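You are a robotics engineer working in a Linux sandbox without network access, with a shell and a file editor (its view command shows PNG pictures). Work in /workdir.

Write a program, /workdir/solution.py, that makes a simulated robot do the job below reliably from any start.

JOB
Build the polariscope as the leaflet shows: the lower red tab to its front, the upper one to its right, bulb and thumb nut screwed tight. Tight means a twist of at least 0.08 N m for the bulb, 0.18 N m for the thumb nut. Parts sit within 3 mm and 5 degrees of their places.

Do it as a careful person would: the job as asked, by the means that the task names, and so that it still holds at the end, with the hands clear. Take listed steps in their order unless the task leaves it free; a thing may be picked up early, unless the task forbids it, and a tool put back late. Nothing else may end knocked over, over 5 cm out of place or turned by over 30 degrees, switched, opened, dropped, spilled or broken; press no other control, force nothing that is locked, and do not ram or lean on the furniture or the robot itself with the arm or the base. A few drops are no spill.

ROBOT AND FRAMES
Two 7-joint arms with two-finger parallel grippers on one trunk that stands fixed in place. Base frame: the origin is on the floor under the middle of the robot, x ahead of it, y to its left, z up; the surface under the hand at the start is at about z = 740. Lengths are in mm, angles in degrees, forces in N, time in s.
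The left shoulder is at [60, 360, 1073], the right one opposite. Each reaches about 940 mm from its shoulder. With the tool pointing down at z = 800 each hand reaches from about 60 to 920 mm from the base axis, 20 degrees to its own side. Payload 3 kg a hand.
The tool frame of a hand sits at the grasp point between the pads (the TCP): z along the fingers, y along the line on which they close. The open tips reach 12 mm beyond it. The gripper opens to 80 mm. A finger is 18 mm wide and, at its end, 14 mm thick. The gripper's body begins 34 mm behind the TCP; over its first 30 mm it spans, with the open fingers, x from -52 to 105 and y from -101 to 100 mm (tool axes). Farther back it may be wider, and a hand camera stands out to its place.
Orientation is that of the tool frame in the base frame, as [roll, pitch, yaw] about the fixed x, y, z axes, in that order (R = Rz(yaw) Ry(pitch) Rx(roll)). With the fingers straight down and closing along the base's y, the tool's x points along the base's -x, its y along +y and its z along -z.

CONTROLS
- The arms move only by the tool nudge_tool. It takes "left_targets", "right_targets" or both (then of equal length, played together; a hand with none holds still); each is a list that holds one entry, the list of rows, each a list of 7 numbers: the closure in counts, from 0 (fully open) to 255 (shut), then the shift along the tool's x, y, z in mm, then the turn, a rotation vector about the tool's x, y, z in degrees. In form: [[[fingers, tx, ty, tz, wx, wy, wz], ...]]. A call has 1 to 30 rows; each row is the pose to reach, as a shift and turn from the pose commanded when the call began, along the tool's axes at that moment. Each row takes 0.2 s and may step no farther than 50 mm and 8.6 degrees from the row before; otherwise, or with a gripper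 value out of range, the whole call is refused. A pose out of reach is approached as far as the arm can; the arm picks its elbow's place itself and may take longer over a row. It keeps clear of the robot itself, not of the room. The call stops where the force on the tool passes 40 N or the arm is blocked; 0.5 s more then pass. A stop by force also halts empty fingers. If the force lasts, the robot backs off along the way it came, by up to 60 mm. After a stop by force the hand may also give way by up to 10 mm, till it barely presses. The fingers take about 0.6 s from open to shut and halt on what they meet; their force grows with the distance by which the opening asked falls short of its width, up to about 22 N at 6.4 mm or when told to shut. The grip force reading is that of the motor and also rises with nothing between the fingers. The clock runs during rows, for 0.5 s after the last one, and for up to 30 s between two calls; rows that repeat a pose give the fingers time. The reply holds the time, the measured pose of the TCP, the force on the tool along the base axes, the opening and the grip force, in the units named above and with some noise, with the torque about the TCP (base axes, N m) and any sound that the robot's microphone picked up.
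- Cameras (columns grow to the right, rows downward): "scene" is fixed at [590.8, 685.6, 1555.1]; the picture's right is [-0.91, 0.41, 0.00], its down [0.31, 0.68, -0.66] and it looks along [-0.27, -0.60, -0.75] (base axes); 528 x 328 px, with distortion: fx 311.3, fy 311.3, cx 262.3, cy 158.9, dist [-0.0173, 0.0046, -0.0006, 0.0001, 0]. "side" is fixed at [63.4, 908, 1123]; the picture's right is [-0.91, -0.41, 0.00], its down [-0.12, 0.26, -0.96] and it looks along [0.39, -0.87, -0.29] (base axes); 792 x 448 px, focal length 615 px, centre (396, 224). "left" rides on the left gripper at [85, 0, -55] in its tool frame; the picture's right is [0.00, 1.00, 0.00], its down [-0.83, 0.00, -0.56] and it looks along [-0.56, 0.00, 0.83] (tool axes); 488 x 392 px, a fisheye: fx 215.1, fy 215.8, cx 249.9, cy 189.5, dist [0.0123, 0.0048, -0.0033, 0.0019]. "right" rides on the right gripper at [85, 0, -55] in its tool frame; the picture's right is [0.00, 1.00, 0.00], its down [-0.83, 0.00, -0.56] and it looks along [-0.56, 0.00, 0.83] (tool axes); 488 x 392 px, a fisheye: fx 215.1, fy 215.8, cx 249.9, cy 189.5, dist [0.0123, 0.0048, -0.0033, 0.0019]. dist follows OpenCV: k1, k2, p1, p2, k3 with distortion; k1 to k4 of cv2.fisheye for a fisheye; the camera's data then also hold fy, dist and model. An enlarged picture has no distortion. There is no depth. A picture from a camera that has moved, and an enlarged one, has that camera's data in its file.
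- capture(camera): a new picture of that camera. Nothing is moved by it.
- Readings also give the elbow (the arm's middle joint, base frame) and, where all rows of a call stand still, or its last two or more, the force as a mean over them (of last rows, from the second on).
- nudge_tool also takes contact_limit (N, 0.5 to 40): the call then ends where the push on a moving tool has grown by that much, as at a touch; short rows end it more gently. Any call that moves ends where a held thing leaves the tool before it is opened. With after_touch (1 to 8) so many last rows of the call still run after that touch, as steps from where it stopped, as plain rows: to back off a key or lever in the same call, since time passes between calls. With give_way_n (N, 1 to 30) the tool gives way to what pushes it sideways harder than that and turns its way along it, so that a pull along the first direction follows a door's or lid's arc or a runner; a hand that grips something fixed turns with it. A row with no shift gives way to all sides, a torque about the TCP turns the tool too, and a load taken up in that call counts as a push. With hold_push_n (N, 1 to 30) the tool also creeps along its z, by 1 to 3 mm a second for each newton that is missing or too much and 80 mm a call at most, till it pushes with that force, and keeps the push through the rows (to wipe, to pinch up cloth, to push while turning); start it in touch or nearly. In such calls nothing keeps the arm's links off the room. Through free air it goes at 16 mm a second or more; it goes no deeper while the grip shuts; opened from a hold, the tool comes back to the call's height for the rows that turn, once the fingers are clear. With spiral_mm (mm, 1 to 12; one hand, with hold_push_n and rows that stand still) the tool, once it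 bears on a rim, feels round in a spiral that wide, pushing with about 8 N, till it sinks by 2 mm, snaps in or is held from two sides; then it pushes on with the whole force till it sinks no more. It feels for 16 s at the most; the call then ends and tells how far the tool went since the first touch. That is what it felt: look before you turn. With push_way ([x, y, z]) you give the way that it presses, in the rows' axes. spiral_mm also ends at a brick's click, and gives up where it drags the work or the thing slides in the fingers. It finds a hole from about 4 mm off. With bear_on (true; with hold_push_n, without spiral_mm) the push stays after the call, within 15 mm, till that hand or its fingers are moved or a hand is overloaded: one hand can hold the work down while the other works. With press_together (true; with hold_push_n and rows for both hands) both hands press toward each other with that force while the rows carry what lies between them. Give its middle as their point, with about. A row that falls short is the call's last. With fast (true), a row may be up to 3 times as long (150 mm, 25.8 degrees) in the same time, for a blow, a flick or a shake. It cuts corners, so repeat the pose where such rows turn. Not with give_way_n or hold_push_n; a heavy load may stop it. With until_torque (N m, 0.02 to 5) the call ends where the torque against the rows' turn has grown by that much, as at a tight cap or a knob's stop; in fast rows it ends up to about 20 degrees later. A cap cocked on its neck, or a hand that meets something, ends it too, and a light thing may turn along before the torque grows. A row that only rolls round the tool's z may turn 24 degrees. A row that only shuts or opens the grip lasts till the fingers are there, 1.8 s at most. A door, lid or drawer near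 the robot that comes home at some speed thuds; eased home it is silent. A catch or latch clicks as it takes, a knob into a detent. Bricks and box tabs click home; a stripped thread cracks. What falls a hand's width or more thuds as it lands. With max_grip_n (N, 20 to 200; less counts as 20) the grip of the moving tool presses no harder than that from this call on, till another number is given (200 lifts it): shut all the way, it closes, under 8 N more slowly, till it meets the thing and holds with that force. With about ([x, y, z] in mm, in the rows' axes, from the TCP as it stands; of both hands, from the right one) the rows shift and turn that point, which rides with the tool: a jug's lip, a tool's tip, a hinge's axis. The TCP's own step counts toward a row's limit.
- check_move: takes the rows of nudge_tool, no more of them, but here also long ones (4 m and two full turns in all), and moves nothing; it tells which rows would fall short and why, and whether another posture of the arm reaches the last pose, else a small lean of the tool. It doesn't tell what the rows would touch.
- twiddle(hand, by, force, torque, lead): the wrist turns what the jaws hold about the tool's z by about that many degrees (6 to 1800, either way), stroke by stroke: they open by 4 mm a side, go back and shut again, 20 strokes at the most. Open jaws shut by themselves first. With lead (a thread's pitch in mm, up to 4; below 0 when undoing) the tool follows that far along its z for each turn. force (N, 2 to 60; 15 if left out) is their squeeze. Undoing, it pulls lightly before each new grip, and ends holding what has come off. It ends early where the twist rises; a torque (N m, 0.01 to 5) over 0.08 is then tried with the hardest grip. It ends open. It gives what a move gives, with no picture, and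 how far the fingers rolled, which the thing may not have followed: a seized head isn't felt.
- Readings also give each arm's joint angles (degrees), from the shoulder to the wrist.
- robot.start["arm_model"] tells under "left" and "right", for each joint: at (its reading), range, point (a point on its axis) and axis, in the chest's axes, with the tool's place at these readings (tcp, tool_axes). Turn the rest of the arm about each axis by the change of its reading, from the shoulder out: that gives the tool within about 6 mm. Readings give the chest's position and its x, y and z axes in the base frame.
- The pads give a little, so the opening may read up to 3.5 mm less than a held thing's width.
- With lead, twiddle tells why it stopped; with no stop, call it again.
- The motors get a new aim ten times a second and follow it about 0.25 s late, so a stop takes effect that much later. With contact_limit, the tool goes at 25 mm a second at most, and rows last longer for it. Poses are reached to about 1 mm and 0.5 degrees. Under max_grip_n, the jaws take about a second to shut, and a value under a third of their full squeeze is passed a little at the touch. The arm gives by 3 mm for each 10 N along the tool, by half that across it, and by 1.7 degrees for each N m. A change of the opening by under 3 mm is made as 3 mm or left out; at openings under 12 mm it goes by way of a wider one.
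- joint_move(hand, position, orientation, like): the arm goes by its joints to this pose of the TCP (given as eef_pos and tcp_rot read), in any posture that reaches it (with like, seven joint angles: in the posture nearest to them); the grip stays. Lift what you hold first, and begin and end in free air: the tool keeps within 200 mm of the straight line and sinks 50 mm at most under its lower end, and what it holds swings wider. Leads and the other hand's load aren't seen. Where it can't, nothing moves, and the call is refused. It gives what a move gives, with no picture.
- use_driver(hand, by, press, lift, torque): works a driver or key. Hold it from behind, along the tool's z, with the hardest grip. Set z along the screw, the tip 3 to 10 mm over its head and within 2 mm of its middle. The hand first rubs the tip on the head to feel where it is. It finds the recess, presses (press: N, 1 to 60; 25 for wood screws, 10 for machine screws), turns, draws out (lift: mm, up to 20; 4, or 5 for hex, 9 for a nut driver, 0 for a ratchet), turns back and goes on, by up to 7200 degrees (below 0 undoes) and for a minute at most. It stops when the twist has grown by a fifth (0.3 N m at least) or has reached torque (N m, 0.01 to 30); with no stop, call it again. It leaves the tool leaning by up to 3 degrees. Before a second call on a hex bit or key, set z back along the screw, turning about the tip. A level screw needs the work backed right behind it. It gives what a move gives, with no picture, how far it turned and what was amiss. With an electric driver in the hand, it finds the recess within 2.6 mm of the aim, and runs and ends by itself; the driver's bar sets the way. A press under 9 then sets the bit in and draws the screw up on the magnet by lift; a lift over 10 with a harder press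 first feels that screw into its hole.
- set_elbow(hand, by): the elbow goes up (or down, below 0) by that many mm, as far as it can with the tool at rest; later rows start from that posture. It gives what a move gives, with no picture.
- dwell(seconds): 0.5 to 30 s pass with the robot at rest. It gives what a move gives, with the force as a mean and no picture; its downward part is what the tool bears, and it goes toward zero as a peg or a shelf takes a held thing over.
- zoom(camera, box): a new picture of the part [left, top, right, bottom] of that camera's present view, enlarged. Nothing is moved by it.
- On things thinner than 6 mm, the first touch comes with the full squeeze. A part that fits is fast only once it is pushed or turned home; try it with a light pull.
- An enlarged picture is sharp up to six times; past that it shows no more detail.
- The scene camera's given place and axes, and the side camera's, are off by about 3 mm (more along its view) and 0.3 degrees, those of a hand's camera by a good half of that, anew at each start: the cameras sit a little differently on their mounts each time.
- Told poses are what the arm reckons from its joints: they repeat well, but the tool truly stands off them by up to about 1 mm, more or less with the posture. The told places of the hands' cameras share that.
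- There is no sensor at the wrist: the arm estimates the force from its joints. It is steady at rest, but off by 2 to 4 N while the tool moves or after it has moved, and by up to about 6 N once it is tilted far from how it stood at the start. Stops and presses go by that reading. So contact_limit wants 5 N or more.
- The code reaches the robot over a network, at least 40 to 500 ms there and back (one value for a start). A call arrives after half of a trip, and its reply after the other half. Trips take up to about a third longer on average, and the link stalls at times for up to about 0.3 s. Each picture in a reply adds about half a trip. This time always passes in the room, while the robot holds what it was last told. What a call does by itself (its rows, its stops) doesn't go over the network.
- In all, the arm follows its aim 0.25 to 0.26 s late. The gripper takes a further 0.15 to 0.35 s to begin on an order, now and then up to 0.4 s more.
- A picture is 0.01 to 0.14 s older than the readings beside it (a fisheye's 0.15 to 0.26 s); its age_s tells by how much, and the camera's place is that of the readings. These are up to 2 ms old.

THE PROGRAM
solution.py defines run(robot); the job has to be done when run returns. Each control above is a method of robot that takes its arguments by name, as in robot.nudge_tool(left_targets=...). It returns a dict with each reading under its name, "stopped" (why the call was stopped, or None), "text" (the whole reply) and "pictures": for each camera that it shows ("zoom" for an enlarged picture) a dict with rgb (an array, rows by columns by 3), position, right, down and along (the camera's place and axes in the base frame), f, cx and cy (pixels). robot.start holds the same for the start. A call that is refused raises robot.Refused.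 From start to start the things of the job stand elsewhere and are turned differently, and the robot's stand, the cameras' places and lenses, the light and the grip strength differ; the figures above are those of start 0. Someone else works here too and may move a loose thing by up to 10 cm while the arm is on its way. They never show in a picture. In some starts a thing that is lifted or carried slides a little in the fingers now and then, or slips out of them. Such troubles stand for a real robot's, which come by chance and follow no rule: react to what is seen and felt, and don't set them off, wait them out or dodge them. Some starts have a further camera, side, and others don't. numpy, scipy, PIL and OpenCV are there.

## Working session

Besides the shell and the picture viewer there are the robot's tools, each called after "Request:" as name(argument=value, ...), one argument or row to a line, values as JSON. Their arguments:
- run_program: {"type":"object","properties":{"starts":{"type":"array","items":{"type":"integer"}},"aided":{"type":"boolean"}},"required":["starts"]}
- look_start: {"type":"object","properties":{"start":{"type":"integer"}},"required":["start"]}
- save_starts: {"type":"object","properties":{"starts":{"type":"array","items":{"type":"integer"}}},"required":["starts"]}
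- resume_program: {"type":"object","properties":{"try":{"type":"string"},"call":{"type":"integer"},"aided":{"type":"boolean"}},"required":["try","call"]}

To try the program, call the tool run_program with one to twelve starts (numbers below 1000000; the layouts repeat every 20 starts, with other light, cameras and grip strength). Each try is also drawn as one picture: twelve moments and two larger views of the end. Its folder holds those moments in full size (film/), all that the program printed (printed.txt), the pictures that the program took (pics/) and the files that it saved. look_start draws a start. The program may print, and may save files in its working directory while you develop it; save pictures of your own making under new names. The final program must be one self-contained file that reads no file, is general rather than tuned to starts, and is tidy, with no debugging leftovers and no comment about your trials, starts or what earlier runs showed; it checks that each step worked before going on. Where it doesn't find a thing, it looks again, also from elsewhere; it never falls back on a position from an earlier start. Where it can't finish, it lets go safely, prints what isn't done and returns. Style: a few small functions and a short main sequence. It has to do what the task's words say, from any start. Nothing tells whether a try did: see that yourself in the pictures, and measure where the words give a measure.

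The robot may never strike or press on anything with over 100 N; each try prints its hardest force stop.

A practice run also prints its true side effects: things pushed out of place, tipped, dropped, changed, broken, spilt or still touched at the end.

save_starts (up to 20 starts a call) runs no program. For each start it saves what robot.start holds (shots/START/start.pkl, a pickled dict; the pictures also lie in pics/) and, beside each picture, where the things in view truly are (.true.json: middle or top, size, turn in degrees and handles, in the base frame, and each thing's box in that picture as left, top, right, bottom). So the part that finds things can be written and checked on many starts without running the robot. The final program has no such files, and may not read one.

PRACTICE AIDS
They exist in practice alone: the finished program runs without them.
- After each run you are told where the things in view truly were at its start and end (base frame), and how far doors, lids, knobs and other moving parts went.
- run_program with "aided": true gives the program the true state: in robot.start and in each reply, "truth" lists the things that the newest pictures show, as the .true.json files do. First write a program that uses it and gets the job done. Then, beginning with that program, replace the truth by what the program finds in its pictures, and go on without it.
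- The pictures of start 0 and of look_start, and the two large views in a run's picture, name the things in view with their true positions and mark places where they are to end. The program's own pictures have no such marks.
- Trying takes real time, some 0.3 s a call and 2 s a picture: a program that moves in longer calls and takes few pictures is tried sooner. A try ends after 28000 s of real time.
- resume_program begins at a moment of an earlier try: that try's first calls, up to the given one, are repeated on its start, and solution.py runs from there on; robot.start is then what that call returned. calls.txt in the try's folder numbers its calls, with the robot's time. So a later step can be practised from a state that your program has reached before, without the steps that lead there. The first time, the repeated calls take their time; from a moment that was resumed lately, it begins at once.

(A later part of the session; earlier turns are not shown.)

```bash
cd /workdir && sh dev/build.sh && cat src/d_hand.py src/e_bench.py
```

```text
# ---------------------------------------------------------------- one arm

SHOULDER = {'left': np.array([60.0, 360.0, 1073.0]), 'right': np.array([60.0, -360.0, 1073.0])}
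SIGN = {'left': 1, 'right': -1}
UPPER_ARM, FOREARM, FOREARM_KINK, WRIST_HEIGHT, WRIST_OFFSET = 326.6, 392.8, 12.1, 207.0, 88.0


class Posture:
    """How an arm stands, elbow up, with its tool at a pose."""

    def __init__(self, side, pose):
        axis = pose[:3, 2]
        flange = pose[:3, 3] - WRIST_HEIGHT * axis - SHOULDER[side]
        outward = unit(flange * (1, 1, 0))
        for _ in range(5):
            wrist = flange - WRIST_OFFSET * outward
            self.stretch, level = np.linalg.norm(wrist), unit(wrist * (1, 1, 0))
            inner = (self.stretch ** 2 + FOREARM ** 2 - UPPER_ARM ** 2) / (2 * self.stretch * FOREARM)
            pitch = np.arcsin(wrist[2] / self.stretch) - np.arccos(np.clip(inner, -1, 1)) - np.radians(FOREARM_KINK)
            forearm, across = np.cos(pitch) * level + np.sin(pitch) * UP, np.cross(UP, level)
            hinge = unit(np.cross(forearm, axis))
            if hinge @ across < 0 and angle(forearm, axis) < 50:
                hinge = -hinge
            outward = np.cross(axis, hinge)
        self.twist = angle(hinge, across)
        self.bend = np.degrees(np.arctan2(forearm @ outward, forearm @ axis))
        roll = SIGN[side] * bearing([-pose[:3, 0] @ outward, -pose[:3, 0] @ hinge])
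        self.roll = wrap(roll + 45) - 45
        self.heading = bearing(level) + SIGN[side] * self.roll
        self.links = SHOULDER[side] + np.array([flange, wrist] + [wrist - k * forearm for k in (60, 120, 180)])

    def slack(self):
        """How far the posture is from the arm's limits; below 0 it is out of reach."""
        return min((708 - self.stretch) / 50, (self.stretch - 225) / 100, (self.bend + 22) / 40,
                   (65 - self.twist) / 50, (153 - abs(self.roll + 45)) / 25, 1)


def swing(side, start, end):
    """Poses from one to the other, turning the way round that the wrist allows."""
    about_up = Posture(side, end).heading - Posture(side, start).heading
    rest = turn_of(between(upright(yaw=about_up) @ start, end))
    count = int(max(np.linalg.norm(end[:3, 3] - start[:3, 3]) / 35, (abs(about_up) + np.linalg.norm(rest)) / 7.5)) + 1
    poses = [upright(yaw=t * about_up) @ start @ frame(turn=t * rest) for t in np.linspace(0, 1, count + 1)]
    for pose, position in zip(poses, np.linspace(start[:3, 3], end[:3, 3], count + 1)):
        pose[:3, 3] = position
    return poses


def straight(start, end, step):
    change = between(start, end)
    shift, turn = change[:3, 3], turn_of(change)
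    count = int(max(np.linalg.norm(shift) / step, np.linalg.norm(turn) / 7.5)) + 1
    return [start @ frame(t * shift, t * turn) for t in np.linspace(0, 1, count + 1)[1:]]


class Hand:
    def __init__(self, robot, side):
        self.robot, self.side, self.reply = robot, side, robot.start
        self.lens = robot.start['pictures'][side]
        axes = np.transpose([self.lens[key] for key in ('right', 'down', 'along')])
        self.mount = between(self.pose, frame(self.lens['position'], np.degrees(Rotation.from_matrix(axes).as_rotvec())))
        self.gap = 80.0       # the opening asked for
        self.part = None      # what the fingers hold
        self.hold = None      # that part's pose in the tool frame

    def reading(self, name):
        return self.reply[f'{self.side}_{name}']

    @property
    def pose(self):
        turn = Rotation.from_euler('xyz', self.reading('tcp_rot'), degrees=True).as_rotvec()
        return frame(self.reading('eef_pos'), np.degrees(turn))

    def bodies(self, pose):
        """The fingers and what they hold, each a shape with its pose, for a tool at `pose`."""
        return [(fingers(self.reading('opening')), pose)] + ([(self.part.shape, pose @ self.hold)] if self.part else [])

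    def cloud(self):
        """Points that cover the hand and its load, in the tool frame."""
        return np.vstack([PALM.skin] + [apply(pose, shape.skin) for shape, pose in self.bodies(np.eye(4))])

    def send(self, shifts, gaps=None, **options):
        """One call, each row a pose relative to the present one. Gives why it stopped, if it did."""
        rows = [[float(x) for x in (255 * (1 - gap / 80), *shift[:3, 3], *turn_of(shift))]
                for shift, gap in zip(shifts, gaps or [self.gap] * len(shifts))]
        self.reply = self.robot.nudge_tool(**{self.side + '_targets': [rows]}, **options)
        if self.part and ('left the tool' in str(self.reply['stopped']) or self.reading('opening') < 3):
            self.part.pose, self.part = None, None
            raise Lost('it slipped out of the fingers')
        return self.reply['stopped']

    def follow(self, poses, settle=2):
        for i in range(0, len(poses), 21):
            batch = straight(self.pose, poses[i], 45) + poses[i + 1:i + 21]
            stopped = self.send([between(self.pose, pose) for pose in batch + batch[-1:] * settle])
            if stopped or np.linalg.norm(self.pose[:3, 3] - batch[-1][:3, 3]) > 8:
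                raise Trouble(f'the {self.side} arm did not get there ({stopped or "out of reach"})')

    def move(self, pose, step=20.0, settle=2):
        self.follow(straight(self.pose, pose, step), settle)

    def feel(self, pose, limit=8.0, step=3.0):
        """Moves till the pose or a touch, and leaves no push on what it met. Tells whether the touch stopped it."""
        start = self.pose
        step = max(step, np.linalg.norm(pose[:3, 3] - start[:3, 3]) / 25)
        stopped = self.send([between(start, p) for p in straight(start, pose, step) + [pose]], contact_limit=limit)
        if not stopped and self.pose[2, 3] > pose[2, 3] + 1:
            self.send([between(pose, raised(pose, self.pose[2, 3] - pose[2, 3]))] * 2)
        return bool(stopped)

    def rest(self, rows=2, **options):
        return self.send([np.eye(4)] * rows, **options)

    def set_gap(self, gap):
        self.gap = min(gap, 80.0)
        self.rest()
        return self.reading('opening')

    def spin(self, by, lead):
        """One quick stroke along a thread: shuts, turns, opens and turns back."""
        turns = np.linspace(0, by, int(by / 22) + 2)
        forth = [frame((0, 0, lead * turn / 360), (0, 0, turn)) for turn in turns]
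        back = [frame(forth[-1][:3, 3], (0, 0, turn)) for turn in turns[::-1]]
        return self.send(forth + back, [0] * len(forth) + [self.gap] * len(back))

    def tighten(self, by, lead, torque):
        """Turns slowly along a thread till the twist has grown by `torque`. Gives how far it turned."""
        start, turns = self.pose, np.linspace(0, by, int(by / 7) + 2)[1:]
        self.send([frame((0, 0, lead * turn / 360), (0, 0, turn)) for turn in turns], until_torque=torque)
        return turn_of(between(start, self.pose))[2]

    def elbow_aside(self):
        """How far the elbow has swung from over the line between shoulder and wrist."""
        level = unit((Posture(self.side, self.pose).links[1] - SHOULDER[self.side]) * (1, 1, 0))
        return abs(np.cross(UP, level) @ (self.reading('elbow') - SHOULDER[self.side]))

    def raise_elbow(self):
        if self.elbow_aside() > 60:
            self.reply = self.robot.set_elbow(hand=self.side, by=250)

    def unwind(self):
        """In free air: brings the joints back to their plain posture when they have wandered from it."""
        like, posture = list(self.reading('joint angles')), Posture(self.side, self.pose)
        if self.elbow_aside() > 90 or abs(like[2]) > 50:
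            like[0] = -SIGN[self.side] * bearing(posture.links[1] - SHOULDER[self.side])
            like[2], like[4], like[6] = 0, 0, posture.roll
            with suppress(self.robot.Refused):
                self.reply = self.robot.joint_move(hand=self.side, position=list(self.reading('eef_pos')),
                                                   orientation=list(self.reading('tcp_rot')), like=[float(q) for q in like])

    def zoom(self, box, blockers=()):
        picture = self.robot.zoom(camera=self.side, box=[float(x) for x in box])['pictures']['zoom']
        return View(picture, self.pose @ self.mount, blockers)

    def look(self, points, margin=6.0, blockers=()):
        """An enlarged picture that holds these points."""
        local = apply(np.linalg.inv(self.pose @ self.mount), points)
        off_axis = np.arctan2(np.linalg.norm(local[:, :2], axis=1), local[:, 2])
        pixels = unit(local[:, :2]) * (self.lens['f'] * off_axis)[:, None] + (self.lens['cx'], self.lens['cy'])
        size = np.array(self.lens['rgb'].shape[1::-1])
        scale = self.lens['f'] / np.linalg.norm(local.mean(0))
        half = np.clip(max(np.ptp(pixels, axis=0).max() / 2 + margin * scale, 45 * scale), 40, 160)
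        middle = np.clip((pixels.min(0) + pixels.max(0)) / 2, half, size - half)
        return self.zoom([*(middle - half), *(middle + half)], blockers)

    def calibrate(self):
        """Finds where the camera truly sits, from where it sees the finger pads."""
        pads = Pads(self.set_gap(40))
        view = self.look(apply(self.pose, pads.skin), margin=7)
        seen, support = fit([view], pads, self.pose, (2, 2, 2.5, 0, 0, 0.15), self.pose)
        if support > 0.6:
            self.mount = between(seen, view.camera)
        return support > 0.6


# ---------------------------------------------------------------- the bench

class Room:
    """The heights of things over the bench, widened by several margins."""
    CELL, CORNER, CELLS = 2.0, np.array([0.0, -900.0]), (600, 900)
    MARGINS, LINK = (2, 4, 8, 14, 22), 60

    def __init__(self, things):
        heights = np.full(self.CELLS, TABLE - 2, np.float32)
        for thing in things:
            points = apply(thing.pose, thing.shape.skin)
            np.maximum.at(heights, self.cells(points), points[:, 2])
        self.heights = {margin: cv2.dilate(heights, cv2.getStructuringElement(cv2.MORPH_ELLIPSE, (margin + 1,) * 2))
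                        for margin in (*self.MARGINS, self.LINK)}
        self.costs = {}

    def cells(self, points):
        return tuple(np.clip(np.rint((points[:, :2] - self.CORNER) / self.CELL), 0, np.array(self.CELLS) - 1).astype(int).T)

    def headroom(self, points, margin):
        return (points[:, 2] - self.heights[margin][self.cells(points)]).min()

    def clearance(self, points):
        """The widest margin that these points keep to their sides; 0 where they would touch."""
        cells = self.cells(points)
        return max([0] + [m for m in self.MARGINS if (points[:, 2] >= self.heights[m][cells]).all()])

    def link_room(self, posture):
        return self.headroom(posture.links - 55 * UP, self.LINK)

    def cost(self, side, pose, gap):
        """How awkward it is to bring the open hand straight down to a pose; infinite where it can't be done."""
        key = (side, gap, *np.rint(pose[:3] * (20, 20, 20, 1) + 0.2).flat)
        if key not in self.costs:
            self.costs[key] = np.inf
            clearance = self.clearance(apply(pose, hand_cloud(gap)))
            if clearance:
                postures = [Posture(side, raised(pose, by)) for by in (0, 70, max(960 - pose[2, 3], 90))]
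                slack = min(posture.slack() for posture in postures)
                if slack > 0 and self.link_room(postures[0]) > 0:
                    self.costs[key] = (16 / clearance + 3 * (1 - slack) ** 2 + tilt_of(pose) / 25
                                       + abs(postures[0].roll) / 300 + min(SIGN[side] * pose[1, 3], 0) ** 2 / 20000)
        return self.costs[key]


@lru_cache
def hand_cloud(gap):
    return np.vstack([fingers(gap).skin, PALM.skin])


class Thing:
    def __init__(self, name, shape, pose=None):
        self.name, self.shape, self.pose = name, shape, pose
        self.home = np.zeros(3)   # where its foot belongs, in the frame of the polariscope's base
        self.fixed = False        # True once its place is certain not to change
        self.misses = []          # places where a close look did not find it

    def level(self):
        self.pose = upright((*self.pose[:2, 3], TABLE + self.home[2]), bearing(self.pose[:3, 0]))


class Bench:
    """The two hands, and all that is known of the things on the bench."""

    def __init__(self, robot):
        self.robot = robot
        self.hands = [Hand(robot, side) for side in ('left', 'right')]
        self.base, self.leaflet, self.rack = Thing('base', BASE), Thing('leaflet', LEAFLET), Thing('rack', RACK)
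        self.things = [self.base, self.leaflet, self.rack]
        self.surveys, self.working, self.top = 0, None, None
        self.drawn = np.zeros(3)   # how far the rack has been drawn aside

    def others(self, *things):
        held = [hand.part for hand in self.hands]
        return [t for t in self.things if t.pose is not None and t not in things and t not in held]

    def in_rack(self):
        return [t for t in self.others(self.rack) if t.pose[2, 2] > 0.9 and t.shape in RACK_HOLES
                and RACK.contains(between(self.rack.pose, t.pose)[None, :3, 3])[0]]

    def neighbours(self, thing, point):
        """The shapes and poses of what may stand between a camera and a point of a thing."""
        return [(t.shape, t.pose) for t in self.others(thing, self.leaflet)
                if np.linalg.norm(t.pose[:2, 3] - point[:2]) < 150]

    def free_places(self, room, shape, lie):
        """Places well inside the table top with room for a shape that rests as `lie` says."""
        spots = [spot for spot in lattice(range(300, 621, 40), range(-420, 421, 60), [TABLE])
                 if (self.top.find_simplex((spot + circle(90, 0))[:, :2]) >= 0).all()]
        places = stances(np.array([(*spot, yaw) for spot in spots for yaw in range(0, 360, 45)])) @ lie
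        return [place for place in places if room.clearance(apply(raised(place, 1), shape.skin[::9])) > 14]

    def travel(self, hand, goal, gap=None, least=0.0):
        """Up, across and down to a pose, clear of everything. A load is raised only where it has to be."""
        room = Room(self.others())
        cloud = np.vstack([hand.cloud(), fingers(gap or hand.reading('opening')).skin])[::3]
        across = swing(hand.side, hand.pose, goal)
        spare = [min(room.headroom(apply(pose, cloud), 14), room.link_room(Posture(hand.side, pose))) for pose in across]
        needed = [pose[2, 3] - room_left + (25 if hand.part else 15) for pose, room_left in zip(across, spare)]
        foresight, least = 3 if hand.part else len(across), max(least, min(hand.pose[2, 3], goal[2, 3]))
        across = [raised(pose, max(*needed[:i + foresight], least, pose[2, 3]) - pose[2, 3]) for i, pose in enumerate(across)]
        if gap and across[0][2, 3] > hand.pose[2, 3] + 1:
            hand.move(across[0], 35, settle=0)
        hand.gap = gap or hand.gap
        corners = [hand.pose, *across, goal]
        hand.follow([pose for start, end in zip(corners, corners[1:]) for pose in straight(start, end, 40)], settle=3)
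        hand.raise_elbow()

    def vantage(self, hand, thing, points, pose):
        """A clear place over a tool pose from which the camera sees most of these points of a thing."""
        room, cloud, near = Room(self.others()), hand.cloud()[::3], self.neighbours(thing, points[0])
        ahead = unit(np.cross(pose[:3, 1], UP))
        options = []
        for forward, sideways in lattice([30, 0, 60], [0, -45, 45]):
            option = frame(forward * ahead + sideways * pose[:3, 1]) @ pose
            option = raised(option, max(25 if hand.part else 55, 26 - room.headroom(apply(option, cloud), 14)))
            seen = unblocked((option @ hand.mount)[:3, 3], points, near + hand.bodies(option)).mean()
            detour = option[2, 3] - pose[2, 3] + abs(sideways) + abs(forward - 30)
            options.append((seen - detour / 400 - 2 * (Posture(hand.side, option).slack() < 0), option))
        return max(options, key=first)[1]

    def view(self, hand, thing, points, margin=8.0):
        """An enlarged picture of these points of a thing, from where the hand is."""
        own = hand.bodies(hand.pose)[:1 if thing is hand.part else 2]
        return hand.look(points, margin, own + self.neighbours(thing, points[0]))

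    def park(self, hand, gap=None):
        goal = tool((400, SIGN[hand.side] * 450, 1040), 0, 20)
        if np.linalg.norm(hand.pose[:3, 3] - goal[:3, 3]) > 20:
            self.travel(hand, goal, gap)
        hand.unwind()

    def use(self, hand):
        """Takes the other hand out of this one's way."""
        self.working = hand
        for other in self.hands:
            if other is not hand:
                self.park(other)
        return hand

    def overview(self):
        """Pictures of the whole bench from above, each time from other places."""
        x, ys = [(580, (130, 380)), (540, (40, 280)), (600, (200, 440))][self.surveys % 3]
        self.surveys += 1
        views = []
        for hand in self.hands:
            self.use(hand)
            cx, cy = hand.lens['cx'], hand.lens['cy']
            for y in ys:
                self.travel(hand, tool((x, SIGN[hand.side] * y, 1060), 0, 20), 80, least=1040)
                views.append(hand.zoom([cx - 150, max(cy - 172, 0), cx + 150, max(cy - 172, 0) + 300]))
                views[-1].colours = colour_maps(views[-1].rgb)
        return views

    def survey(self):
        """Finds anew all things that are not fixed. One that does not show keeps its last known place."""
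        views = self.overview()
        self.top, spots = table_top(views)
        found = [thing for thing in self.things if thing.fixed]
        for thing in sorted(self.things, key=lambda thing: PLAINEST_FIRST.index(thing.shape)):
            if not thing.fixed:
                options = [(rating - self.doubt(thing, pose), pose)
                           for pose, rating in self.guesses(views, thing.shape, spots, found)]
                rating, pose = max(options, key=first, default=(0, None))
                if rating > 1.12:
                    thing.pose = pose
                    found.append(thing)

    def doubt(self, thing, pose):
        """What speaks against a place: a close look that found nothing there, or its distance from the robot."""
        misses = sum(np.linalg.norm(pose[:3, 3] - miss) < 25 for miss in thing.misses)
        return 0.3 * misses + max(np.linalg.norm(pose[:2, 3]) - 750, 0) / 600 * (thing is not self.leaflet)

    def guesses(self, views, shape, spots, found):
        """Poses that a shape may have, on the table top away from what is found or in the rack's empty holes."""
        room = Room(found)
        free = spots[room.heights[2][room.cells(spots)] < TABLE + 5]
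        options = [] if shape in RACK_HOLES else sightings(views, shape, free)
        if shape in LYING:
            options += [(pose, rating - 0.2 * (shape is not BULB)) for pose, rating in sightings(views, LYING[shape], free)]
        if self.rack in found:
            near = sorted(views, key=lambda view: abs(view.camera[1, 3] - self.rack.pose[1, 3]))[:3]
            for hole in [self.rack.pose @ frame((0, y, 6)) for y in RACK_HOLES.get(shape, ())]:
                if room.headroom(apply(hole, [30 * UP]), 8) > 0:
                    pose, support = fit(near, shape, hole, (1.5, 1.5, 0, 0, 0, bool(shape.period)))
                    options.append((pose, support + colour_share(near, shape, pose)))
        return options


def colour_share(views, shape, pose):
    """How well a shape's one colour shows in the best of the views."""
    (colour, points), = shape.marks.items()
    return max(view.pick(view.colours[colour], apply(pose, points)).mean() for view in views)
```

```bash
cd /workdir && sed -n 1,300p src/f_job.py
```

```text
# ---------------------------------------------------------------- the parts

TILTS = (0, -15, 15, 30)


class Grip:
    """A tool pose in a thing's own frame, the thing's width there and the opening to come with."""

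    def __init__(self, shape, pose):
        x, y, z = apply(np.linalg.inv(pose), shape.skin).T
        between_pads = (np.abs(x) < 9) & (np.abs(y) < 36) & (np.abs(z - 2.5) < 7.5)
        self.pose, self.width = pose, 2 * np.abs(y[between_pads]).max()
        self.gap, self.failures = min(round(self.width) + 15, 80), 0


def grips(shape, height, tilts=(0, -15, 15), headings=range(0, 360, 15), at=(0, 0), lie=np.eye(4)):
    """Grips on a shape that lies as `lie` says, with the finger tips clear of what it rests on."""
    lowest = {tilt: 1.5 + 12 * np.cos(np.radians(tilt)) + 9 * np.sin(np.radians(abs(tilt))) for tilt in tilts}
    return [Grip(shape, between(lie, tool((*at, max(height, lowest[tilt])), heading, tilt)))
            for tilt in tilts for heading in headings]


def lying_grips(shape, spots, tilts=TILTS, headings=(0, 180)):
    """Grips on a lying shape at these distances from its foot."""
    lie = LYING[shape].lie
    return [grip for z in spots for grip in grips(shape, lie[2, 3] + 4, tilts, headings, (lie[0, 3] + z, 0), lie)]


class Part(Thing):
    """`seat` is its place in the frame of `parent` and `yaw` its turn against the base. It dips into that
    place by `entry`. A threaded part then goes on by `thread` = (depth, lead, torque to tighten it with)."""

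    def __init__(self, name, shape, holds, parent, seat, entry=5.5, yaw=0, thread=None):
        super().__init__(name, shape)
        self.grips, self.parent, self.seat, self.entry, self.yaw, self.thread = holds, parent, seat, entry, yaw, thread
        self.home, self.strokes = parent.home + seat, []

    def place(self, base, turn=0):
        """Where it comes to rest when put in, turned about its axis by `turn`."""
        foot = apply(self.parent.pose, self.seat) + UP * (self.thread[0] if self.thread else 0)
        return upright(foot, bearing(base.pose[:3, 0]) + self.yaw + turn)

    def is_lying(self):
        return abs(self.pose[2, 2]) < 0.7 and self.shape in LYING

    def any_grips(self):
        """All grips on it, also those with which it can't be put in."""
        return BY_SIDE[self.shape] if self.is_lying() else self.grips + ARM_BY_RING * (self.shape is ARM)

    def is_ring(self):
        return self.shape in (HOUSING, DIFFUSER, FILTER, STAGE, MAGNIFIER)


def leaflet_steps(base):
    """The parts in the order in which the leaflet adds them."""
    by_wall = grips(STAGE, 15)
    beside_tab = [grip for grip in by_wall if abs(grip.pose[0, 1]) < 0.72]
    bulb = Part('bulb', BULB, grips(BULB, 40, (0, -10, 10, -20, 20)), base, (*LAMP_AXIS, 35), 4.6, thread=(8.4, 2.82, 0.17))
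    housing = Part('lamp housing', HOUSING, grips(HOUSING, 44), base, (*LAMP_AXIS, 34))
    diffuser = Part('diffuser', DIFFUSER, by_wall, housing, (0, 0, 56))
    lower = Part('lower filter', FILTER, beside_tab, diffuser, (0, 0, 12), yaw=180)
    stage = Part('stage', STAGE, by_wall, lower, (0, 0, 12))
    rod = Part('rod', ROD, grips(ROD, 44, (-20, 20, -30, 30)) + grips(ROD, 62), base, (*ROD_HOLDER, 34), 16)
    column = Part('column', COLUMN, grips(COLUMN, 157, headings=range(0, 360, 90)), base, (*COLUMN_SOCKET, 34), 36)
    arm = Part('filter arm', ARM, grips(ARM, 16, headings=(0, 180)) + grips(ARM, 25.5, [0], (90, 270)),
               column, (0, 0, 142), 32)
    nut = Part('thumb nut', NUT, grips(NUT, 15, (0, -15, 15)), arm, (0, 0, 26), 1.0, thread=(5.0, 1.0, 0.21))
    upper = Part('upper filter', FILTER, beside_tab, arm, (-70, 0, 12), yaw=-90)
    magnifier = Part('magnifier', MAGNIFIER, by_wall, upper, (0, 0, 12))
    return [bulb, housing, diffuser, lower, stage, rod, column, arm, nut, upper, magnifier]


BY_FOOT = {BULB: lying_grips(BULB, [8], (0, -15), [0]), ROD: lying_grips(ROD, [10], (0, -15), [0]),
           HOUSING: lying_grips(HOUSING, [10], (0, -15), [0]), COLUMN: lying_grips(COLUMN, (60, 80, 100), (0, -15), [0])}
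BY_HEAD = {shape: Grip(shape, tool((0, 0, z), 180)) for shape, z in ((BULB, 40), (HOUSING, 44), (ROD, 62), (COLUMN, 157))}
BY_SIDE = {BULB: (lying_grips(BULB, [8]) + lying_grips(BULB, [26], headings=(90, 270))
                  + lying_grips(BULB, [35], headings=[end + turn for end in (0, 180) for turn in range(-30, 31, 15)])),
           HOUSING: lying_grips(HOUSING, [28]), ROD: lying_grips(ROD, (10, 23, 36)),
           COLUMN: lying_grips(COLUMN, (40, 60, 80, 100, 120))}
ARM_BY_RING = grips(ARM, 13.5, TILTS, (0, 20, 40, 140, 160, 180, 200, 220, 320, 340), (-70, 0))
ACROSS_RACK = [grip for y in (-85, -30, -15, 0, 15, 30, 85) for grip in grips(RACK, 17, TILTS, (90, 270), (0, y))]


# ---------------------------------------------------------------- taking and putting

def choose(room, hands, holds, start, ends=()):
    """The best hand and grip to take a thing from `start` and to bring it to one of `ends`:
    the cost, the hand, the grip and the index of the end."""
    options = []
    for hand in hands:
        for grip in holds:
            taking = room.cost(hand.side, start @ grip.pose, grip.gap)
            if taking < np.inf:
                costs = [room.cost(hand.side, end @ grip.pose, grip.gap) for end in ends] or [0]
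                options.append((taking + min(costs) + 2 * grip.failures, hand, grip, int(np.argmin(costs))))
    return min(options, key=first, default=(np.inf, None, None, None))


def sight(bench, hand, thing, pose, spread, gap=None):
    """Looks at a thing from over a tool pose, and notes where it is."""
    points = apply(thing.pose, thing.shape.skin)
    bench.travel(hand, bench.vantage(hand, thing, points[::20], pose), gap)
    view, guesses = bench.view(hand, thing, points, 10), [thing.pose]
    if isinstance(thing, Part) and points[:, 2].min() < TABLE + 3 and abs(thing.pose[2, 2]) > 0.9:
        guesses.append(thing.pose @ thing.shape.flip)
    found, support = max((fit([view], thing.shape, guess, spread) for guess in guesses),
                         key=lambda option: option[1] + 0.03 * option[0][2, 2])
    if support < 0.5:
        thing.misses.append(thing.pose[:3, 3])
        raise Lost(f'the {thing.name} is not where it was')
    thing.pose = found
    if found[:3, 2] @ guesses[0][:3, 2] < 0:
        raise Trouble('it lies the other way up')


def reach(hand, pose, grip):
    """Goes the last way to a grip on a thing at `pose`, ready to stop at a touch."""
    goal = pose @ grip.pose
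    if hand.feel(goal) and np.linalg.norm(hand.pose[:3, 3] - goal[:3, 3]) > 1.5:
        grip.failures += 1
        raise Lost('the fingers met something on their way')


def close_on(hand, thing, grip):
    opening = hand.set_gap(0)
    if not grip.width - 9 < opening < grip.width + 2:
        hand.set_gap(grip.gap)
        raise Lost(f'the fingers shut to {opening} mm on the {thing.name}')
    hand.part, hand.hold = thing, np.linalg.inv(grip.pose)


def take(bench, thing, holds, ends=()):
    """Looks at a thing and grips it. Gives the hand, and which of the poses `ends` suits that grip."""
    room = Room(bench.others(thing))
    cost, hand, grip, _ = choose(room, bench.hands, holds, thing.pose, ends)
    if cost < np.inf:
        yaw = 8 if thing.shape.period or thing.pose[2, 2] < 0.7 else 0
        sight(bench, bench.use(hand), thing, thing.pose @ grip.pose, (3, 3, 0.7, 0.2, 0.2, yaw), grip.gap)
        cost, hand, grip, end = choose(room, [hand], holds, thing.pose, ends)
    if cost == np.inf:
        raise Trouble(f'no hand has room to take the {thing.name}')
    bench.travel(hand, raised(thing.pose @ grip.pose, 35), grip.gap)
    reach(hand, thing.pose, grip)
    close_on(hand, thing, grip)
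    return hand, end


def lift(hand):
    hand.move(raised(hand.pose, 25), 6, settle=0)


def let_go(hand):
    hand.part.pose, hand.part = hand.pose @ hand.hold, None
    hand.set_gap(hand.reading('opening') + 15)


def lower(bench, hand, place, entry):
    """Puts the held thing down at a place, feeling for its way in. Tells whether it got there."""
    goal = place @ np.linalg.inv(hand.hold)
    bench.travel(hand, raised(goal, entry + 18))
    if not hand.feel(raised(goal, entry + 3), step=4):
        hand.feel(raised(goal, -3), step=2)
    for more in ({}, {'spiral_mm': 3}, {}):
        if entry and 1.5 < hand.pose[2, 3] - goal[2, 3] < entry + 3:
            hand.rest(6, hold_push_n=10, push_way=[float(x) for x in -UP @ hand.pose[:3, :3]], **more)
    return hand.pose[2, 3] < goal[2, 3] + 1.5


def easiest(room, hand, places, extra=lambda place: 0):
    """The one of these places at which the hand can best put down what it holds."""
    gap, grip = min(round(hand.reading('opening')) + 15, 80), np.linalg.inv(hand.hold)
    options = [(room.cost(hand.side, place @ grip, gap) + np.linalg.norm((place @ grip - hand.pose)[:2, 3]) / 250, place)
               for place in places]
    options = [option for option in sorted(options, key=first) if option[0] < np.inf]
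    if not options:
        raise Trouble(f'there is no room to put the {hand.part.name} down')
    return min(options[::len(options) // 100 + 1], key=lambda option: option[0] + extra(option[1]))[1]


def put_away(bench, hand):
    """Stands the held part in its hole in the rack, or else puts it on the table, the way up that it is."""
    part, room, upside = hand.part, Room(bench.others()), -hand.hold[2, 2]
    lie = np.eye(4) if upside > 0.7 else LYING[part.shape].lie if part.shape in LYING else part.shape.flip if upside < 0 else np.eye(4)
    places, entry = bench.free_places(room, part.shape, lie), 0
    if part.shape in RACK_HOLES and upside > 0.7:
        hole = (0, RACK_HOLES[part.shape][0], 6)
        with suppress(Trouble):
            places, entry = [easiest(room, hand, [bench.rack.pose @ upright(hole, turn) for turn in range(0, 360, 30)])], 15
    lower(bench, hand, easiest(room, hand, places), entry)
    let_go(hand)


# ---------------------------------------------------------------- parts that are hard to take

def rack_grips(bench, shift, gone=()):
    """The grips on the rack with which the hand stays clear while it draws the rack by `shift`."""
    room = Room(bench.others(bench.rack, *bench.in_rack(), *gone))
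    return [grip for grip in ACROSS_RACK
            if all(room.clearance(apply(bench.rack.pose @ grip.pose, hand_cloud(grip.gap)) + t * shift) for t in (0.5, 1))]


def slide_rack(bench, shift):
    """Draws the rack over the table with what stands in it."""
    if shift.any():
        load = bench.in_rack()
        hand, _ = take(bench, bench.rack, rack_grips(bench, shift))
        bench.drawn = bench.drawn + shift
        hand.move(frame(shift) @ hand.pose, 6)
        let_go(hand)
        for thing in load:
            thing.pose = frame(shift) @ thing.pose


def shifted(things, *shifts):
    return [Thing(thing.name, thing.shape, frame(shift) @ thing.pose) for thing in things for shift in shifts]


def clearing(bench, part):
    """What best makes room to take a part: a shift of the rack, and loose parts to be set aside before it."""
    def cost(plan):
        shift, gone = plan
        room = Room(bench.others(part, *load, *gone) + shifted(load, shift))
        total = choose(room, bench.hands, part.any_grips(), part.pose)[0] + np.linalg.norm(shift) / 100 + 2.5 * len(gone)
        if shift.any() and total < np.inf:
            total += choose(Room(bench.others(bench.rack, *gone)), bench.hands, rack_grips(bench, shift, gone), bench.rack.pose)[0]
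        return total

    def in_the_way(shift):
        track = Room(shifted([bench.rack], 0 * shift, shift / 2, shift))
        return [thing for thing in loose if track.clearance(apply(raised(thing.pose, 1), thing.shape.skin)) < 4]

    load, plans = [bench.rack] + bench.in_rack(), [(np.zeros(3), [])]
    if part in load or cost(plans[0]) < 5:
        return plans[0]
    loose = [thing for thing in bench.others(part, *load) if not thing.fixed and isinstance(thing, Part)]
    plans += [(np.zeros(3), [thing]) for thing in loose if np.linalg.norm((thing.pose - part.pose)[:2, 3]) < 150]
    if np.linalg.norm((bench.rack.pose - part.pose)[:2, 3]) < 220:
        firm, body = Room(bench.others(*load, *loose)), apply(raised(bench.rack.pose, 1), RACK.skin[::3])
        for way in circle(1, 0, count=16):
            free = list(takewhile(lambda shift: firm.clearance(body + shift) >= 4, np.outer(range(20, 141, 10), way)))
            plans += [(shift, in_the_way(shift)) for shift in free[::-4]]
    return min(plans, key=cost)


def set_aside(bench, part, keep_free, holds=(), ends=()):
    """Moves a part to a free place, where it is easy to take by one of `holds` and to bring to one of `ends`."""
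    room = Room(bench.others(part) + keep_free)
    places = bench.free_places(room, part.shape, LYING[part.shape].lie if part.is_lying() else np.eye(4))
    hand, _ = take(bench, part, part.any_grips())
    place = easiest(room, hand, places, lambda place: choose(room, bench.hands, holds, place, ends)[0] if holds else 0)
    lift(hand)
    lower(bench, hand, place, 0)
    let_go(hand)


def make_room(bench, part, holds, ends=()):
    """Where a part is hard to take by one of `holds`, gets it out and lays it down anew."""
    if part in bench.in_rack() or choose(Room(bench.others(part)), bench.hands, holds, part.pose, ends)[0] < (8 if ends else 4):
        return
    shift, gone = clearing(bench, part)
    track = shifted([bench.rack] + bench.in_rack(), -bench.drawn, shift / 2, shift)
    for thing in gone:
        set_aside(bench, thing, track + shifted([part], *circle(60, 0, count=6)))
    slide_rack(bench, shift)
    set_aside(bench, part, track, holds, ends)
    slide_rack(bench, -bench.drawn)


def pass_over(bench, giver, grip):
    """Passes the held thing to the other hand, in the air over the bench. Gives that hand."""
    taker, thing = next(hand for hand in bench.hands if hand is not giver), giver.part
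    if (giver.hold @ grip.pose)[2, 2] < -0.7:
        meeting = tool((450, 0, 1080), 90 * SIGN[taker.side], 90)
    else:
        meeting = frame((500, 0, 1020), (0, 30, 0)) @ tool((0, 0, 0), -90 * SIGN[taker.side], -45)
    bench.travel(giver, meeting @ np.linalg.inv(giver.hold @ grip.pose))
    bench.travel(taker, meeting @ frame((0, 0, -110)), grip.gap)
    taker.move(meeting @ frame((15, 0, -45)))
    held = giver.pose @ giver.hold
    view = taker.look(apply(held, thing.shape.skin[::20]), 10, giver.bodies(giver.pose)[:1] + taker.bodies(taker.pose))
    found, support = fit([view], thing.shape, held, (1.5, 1, 1.5, 1, 3, 1), giver.pose)
    thing.pose = found if support > 0.5 else held
    taker.move(thing.pose @ grip.pose @ frame((0, 0, -28)))
    reach(taker, thing.pose, grip)
    close_on(taker, thing, grip)
    giver.part = None
    giver.set_gap(giver.reading('opening') + 15)
    giver.move(giver.pose @ frame((30, 0, -90)), 15)
    return bench.use(taker)


def stand_up(bench, part):
    """Takes a lying part by its foot and passes it to the other hand, which holds it by its head."""
    make_room(bench, part, BY_FOOT[part.shape])
    hand, _ = take(bench, part, BY_FOOT[part.shape])
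    lift(hand)
    return pass_over(bench, hand, BY_HEAD[part.shape])
```

```bash
cd /workdir && sed -n 301,540p src/f_job.py; cat dev/tail.py
```

```text
def turn_over(bench, part):
    """Takes a part that is upside down. The other hand takes it over, crosswise, and puts it down upright."""
    shape, square = part.shape, [grip for grip in part.grips if tilt_of(grip.pose) < 1]
    holds = [grip for grip in grips(shape, shape.flip[2, 3] - 3, lie=shape.flip)
             if grip.width < 60 and any(abs(grip.pose[:3, 1] @ other.pose[:3, 1]) < 0.1 for other in square)]
    hand, _ = take(bench, part, holds)
    lift(hand)
    across = -SIGN[hand.side] * np.linalg.inv(hand.hold)[:3, 0]
    put_away(bench, pass_over(bench, hand, max(square, key=lambda grip: grip.pose[:3, 1] @ across)))


# ---------------------------------------------------------------- the leaflet's steps

def sight_seat(bench, hand, part, turn):
    """Takes the held part to where the camera sees its seat, and notes where that is."""
    parent = part.parent
    parent.level()
    mouth = apply(raised(part.place(bench.base), part.entry), circle(max(hand.reading('opening') / 2, 16), 0))
    bench.travel(hand, bench.vantage(hand, parent, mouth, part.place(bench.base, turn) @ np.linalg.inv(hand.hold)))
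    spread = (1.5, 1.5, 0.4, 0.2, 0.2, 0 if not parent.shape.period else 0.3 if parent is bench.base else 1.5)
    found, support = fit([bench.view(hand, parent, mouth, 14)], parent.shape, parent.pose, spread, frame(mouth.mean(0)))
    if support < 0.45:
        raise Lost(f'the {parent.name} is not where it was')
    parent.pose = found


def sight_held(bench, hand):
    """Notes how the held part sits in the fingers: as it was gripped, slid down or turned."""
    shape, held = hand.part.shape, hand.pose @ hand.hold
    view = bench.view(hand, hand.part, apply(held, shape.skin[::20]) - 5 * UP, 12)
    snug = (1, 0.3, 1, 0.3, 1, 2 if shape is FILTER else 0.3)
    guesses = [(0, snug, 0), (0, (3, 0.5, 4, 1, 6, 3), 0.05), (0, (1, 0.5, 1, 6, 6, 3), 0.05)]
    guesses += [(slid, np.add(snug, (0, 0, 2, 0, 0, 0)), 0.03) for slid in (-6, 6, 12, 18)]
    fits = [(*fit([view], shape, raised(held, -slid), spread, hand.pose), doubt) for slid, spread, doubt in guesses]
    found, support, _ = max(fits, key=lambda option: option[1] - option[2])
    if support < 0.45:
        raise Trouble('it does not show in the fingers')
    hand.hold = between(hand.pose, found)


def centre(bench, hand):
    """Shifts and turns the held ring on its seat to the middle of its place, and lets go."""
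    part, held = hand.part, hand.pose @ hand.hold
    aside = np.clip((apply(bench.base.pose, part.home) - held[:3, 3]) * (1, 1, 0), -2.5, 2.5)
    turn = turn_of(between(held, part.place(bench.base)))[2] if part.shape.period else 0
    hand.move(frame(aside + 0.3 * UP) @ held @ upright(yaw=turn) @ np.linalg.inv(hand.hold))
    let_go(hand)


def put_in(bench, hand, turn):
    part = hand.part
    for _ in range(4):
        sight_seat(bench, hand, part, turn)
        sight_held(bench, hand)
        if lower(bench, hand, part.place(bench.base, turn), part.entry):
            part.strokes = []
            return centre(bench, hand) if part.is_ring() else let_go(hand)
        hand.move(raised(hand.pose, part.entry + 10), 5)
    raise Trouble('it does not go in')


def free_roll(room, hand, pose, gap):
    """How far the tool can roll clockwise from a pose, well clear of everything."""
    blocked = (roll for roll in range(0, 166, 15) if room.cost(hand.side, pose @ upright(yaw=roll), gap) > 4)
    return next(blocked, 180) - 15


def screw(bench, part):
    """Runs a part down its thread and tightens it, stroke by stroke within the room that the hand has.
    The torque reading wanders, so it counts as tight only when two fresh strokes in a row stop early."""
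    depth, lead, torque = part.thread
    room, start, strokes = Room(bench.others(part)), part.place(bench.base), part.strokes
    sweep, hand, grip = max([(free_roll(room, hand, start @ grip.pose, grip.gap), hand, grip)
                             for hand in bench.hands for grip in part.grips if tilt_of(grip.pose) < 1],
                            key=lambda option: option[0] + 70 * (option[1] is bench.working))
    if sweep < 45:
        raise Trouble('no hand has room to turn it')

    def now():
        return raised(start, -min(lead * sum(strokes) / 360, depth))

    bench.travel(bench.use(hand), raised(start @ grip.pose, 25), grip.gap)
    reach(hand, now(), grip)
    while sum(strokes) + sweep < depth / lead * 360 - 60:
        strokes.append(sweep)
        if hand.spin(sweep, lead):
            raise Trouble('it does not turn')
    while sum(strokes) < (depth / lead + 3) * 360:
        hand.move(now() @ grip.pose, settle=0)
        close_on(hand, part, grip)
        strokes.append(hand.tighten(sweep, lead, torque))
        let_go(hand)
        if max(strokes[-2:]) < 30:
            return
    raise Trouble('it does not get tight')


def misfit(bench, part):
    """Looks at a part in its place. Gives how far it is off its seat and off its place over the base,
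    how much too high it is, and how far it leans and is turned."""
    hand, period, radius = bench.working, part.shape.period, part.shape.solids[0].half[0]
    over = tool(apply(part.pose, (0, 0, part.grips[0].pose[2, 3])), heading_of(hand.pose))
    sight(bench, hand, part, over, (1.5, 1.5, 1.5, 2, 2, 3 * bool(period)))
    error = between(raised(part.place(bench.base), -part.thread[0] if part.thread else 0), part.pose)
    aside = between(bench.base.pose, part.pose)[:2, 3] - part.home[:2]
    lean = angle(error[:3, 2], UP)
    yaw = abs((bearing(error[:3, 0]) + period / 2) % period - period / 2) if period else 0
    return np.linalg.norm(error[:2, 3]), np.linalg.norm(aside), error[2, 3] + radius * np.radians(lean), lean, yaw


def press_home(bench, part):
    """Presses with shut fingers on the high side of a ring that sits askew."""
    hand, spot = bench.working, apply(part.pose, part.shape.flip[:3, 3]) - 24 * unit(part.pose[:3, 2] * (1, 1, 0))
    hand.set_gap(0)
    bench.travel(hand, tool(spot + 24 * UP, heading_of(hand.pose)))
    hand.feel(raised(hand.pose, -20), 8, 1.5)


def set_right(bench, part):
    centre(bench, take(bench, part, part.grips)[0])


def check(bench, part):
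    """Makes sure that a part sits in its place. A ring that nearly does is pressed home or set right."""
    for mendable in (part.is_ring(), part.is_ring(), False):
        off, aside, high, lean, yaw = misfit(bench, part)
        if mendable and off < 4 and high > 1.8:
            press_home(bench, part)
        elif mendable and off < 4 and (aside > 2.2 or yaw > 2.5):
            set_right(bench, part)
        else:
            break
    if min(off, aside) > 2.8 or high > 2.4 or lean > 4.5 or yaw > 4:
        raise Trouble(f'it sits {off:.1f} mm off and {high:.1f} mm high, leaning by {lean:.1f} and turned by {yaw:.1f} degrees')
    part.fixed = part.parent.fixed = True
    part.level()


def check_tab(bench, part):
    """Looks whether a filter has kept its turn under the ring on it, and turns it back if not."""
    for _ in range(3):
        sight(bench, bench.working, part, tool(apply(part.pose, (0, 0, 14)), 0), (1.5, 1.5, 0.5, 0.2, 0.2, 5))
        part.level()
        if abs(turn_of(between(part.pose, part.place(bench.base)))[2]) < 3:
            return
        set_right(bench, part)
    raise Trouble(f'the tab of the {part.name} does not stay in its place')


def fetch(bench, part):
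    """Picks a part up. Gives the hand that holds it and the turn about its axis with which to put it in."""
    places = [part.place(bench.base, turn) for turn in range(0, 360, part.shape.period or 15)]
    if part.pose[2, 2] < -0.7:
        turn_over(bench, part)
    if part.is_lying():
        hand = stand_up(bench, part)
        place = easiest(Room(bench.others()), hand, places)
    else:
        make_room(bench, part, part.grips, places)
        hand, best = take(bench, part, part.grips, places)
        place = places[best]
        lift(hand)
    return hand, turn_of(between(places[0], place))[2]


def install(bench, part):
    if part.pose is None:
        raise Lost('it is not in sight')
    if not part.fixed:
        if not part.thread or np.linalg.norm((part.pose - part.place(bench.base))[:3, 3]) > 15:
            put_in(bench, *fetch(bench, part))
        if part.thread:
            screw(bench, part)
        check(bench, part)
    if part.parent.shape is FILTER:
        check_tab(bench, part.parent)
    slide_rack(bench, -bench.drawn)


def free_hands(bench):
    for hand in bench.hands:
        if hand.part is bench.rack or hand.part and hand.part.fixed:
            let_go(hand)
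        elif hand.part:
            put_away(bench, hand)


def persist(bench, step, *parts):
    """Tries a step several times, looking anew for what is lost. Tells whether it is done."""
    lost = False
    for _ in range(7):
        try:
            free_hands(bench)
            if lost:
                bench.survey()
            step(bench, *parts)
            return True
        except (Trouble, bench.robot.Refused) as trouble:
            print(f'{parts[0].name if parts else step.__name__}: {trouble}')
            lost = isinstance(trouble, Lost)
    return False


def prepare(bench):
    """Sets the cameras right and finds the things on the bench."""
    for hand in bench.hands:
        bench.park(hand)
        if not hand.calibrate():
            hand.move(frame((80, 0, 0)) @ hand.pose)
            hand.calibrate()
    for _ in range(3):
        if any(thing.pose is None for thing in bench.things):
            bench.survey()
    for thing in (bench.base, bench.leaflet, bench.rack):
        if thing.pose is None:
            raise Lost(f'the {thing.name} is not in sight')
    bench.leaflet.fixed = True
    hand = bench.use(bench.hands[int(bench.base.pose[1, 3] < 0)])
    sight(bench, hand, bench.base, tool(apply(bench.base.pose, (20, 0, 60)), 0), (2, 2, 1, 0.1, 0.1, 2))


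def finish(bench):
    slide_rack(bench, -bench.drawn)
    for hand in bench.hands:
        bench.park(hand)


def run(robot):
    bench = Bench(robot)
    parts = leaflet_steps(bench.base)
    bench.things += parts
    done = list(takewhile(lambda part: persist(bench, install, part), parts)) if persist(bench, prepare) else []
    persist(bench, finish)
    if len(done) < len(parts):
        print('Not done:', ', '.join(part.name for part in parts[len(done):]))


import pickle, time, traceback
_LOG, _R = [], {}
_NAMES = {id(v): k for k, v in list(globals().items()) if isinstance(v, Shape)}
def _note(kind, **kw):
    _LOG.append(dict(kind=kind, t=_R.get('t'), n=_R.get('n'), **kw))
class _Robot:
    def __init__(self, robot):
        self._r, self.start, self.Refused = robot, robot.start, robot.Refused
        _R.update(n=0, t=0)
    def __getattr__(self, name):
        f = getattr(self._r, name)
        def call(**kw):
            r = f(**kw); _R['n'] += 1; _R['t'] = r.get('time', _R['t'])
            if r.get('truth'): _R['truth'] = r['truth']
            _note('call', name=name, args={k: v for k, v in kw.items()}, reply={k: v for k, v in r.items() if k not in ('pictures', 'truth')})
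            return r
        return call
_fit = fit
def fit(views, shape, pose, spread, pivot=None):
    out = _fit(views, shape, pose, spread, pivot)
    if not _R.get('survey'):
        v = views[0]
        _note('fit', shape=_NAMES.get(id(shape), 'pads'), before=pose, after=out[0], support=out[1], spread=spread, pivot=pivot,
              jpg=cv2.imencode('.png', v.rgb)[1], camera=v.camera, f=v.focal, c=v.centre, truth=_R.get('truth'),
              blockers=[(_NAMES.get(id(s), None) or 2 * (s.solids[0].at[1] - 7), p) for s, p in v.blockers])
    return out
_survey = Bench.survey
def _sv(self, *a, **k):
    _R['survey'] = True
    try: return _survey(self, *a, **k)
    finally:
        _R['survey'] = False; _note('survey', poses={t.name: t.pose for t in self.things})
Bench.survey = _sv
def _trace(name):
    f = globals()[name]
    def g(*a, **k):
        _note('enter', name=name, what=[x.name if isinstance(x, Thing) else x.side for x in a if isinstance(x, (Thing, Hand))])
        try: return f(*a, **k)
        except Trouble as e:
            _note('trouble', name=name, text=str(e)); raise
    globals()[name] = g
for _n in 'set_right set_aside turn_over press_home put_away install take close_on let_go lower slide_rack pass_over sight_seat screw check'.split():
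    if _n in globals(): _trace(_n)
_run = run
def run(robot):
    try: _run(_Robot(robot))
    except Exception: print(traceback.format_exc()[-900:])
    finally: pickle.dump(_LOG, open('log.pkl', 'wb'))
_install = install
def install(bench, part):
    if _DROP.get(part.name): _arm_drop(bench, part)
    return _install(bench, part)
def _arm_drop(bench, part):
    for hand in bench.hands:
        def drop(poses, settle=2, hand=hand):
            if hand.part is not part or not _DROP.get(part.name) or len(poses) < 6: return Hand.follow(hand, poses, settle)
            k = max(2, int(_DROP.pop(part.name) * min(len(poses), 22))); rows = poses[:k + 3]; g = min(hand.reading('opening') + 20, 80)
            hand.part = part.pose = None
            hand.send([between(hand.pose, q) for q in rows], [0] * (k - 2) + [g] * (len(rows) - k + 2)); hand.gap = g
            raise Lost('DROPPED')
        hand.follow = drop
_DROP = {}
```

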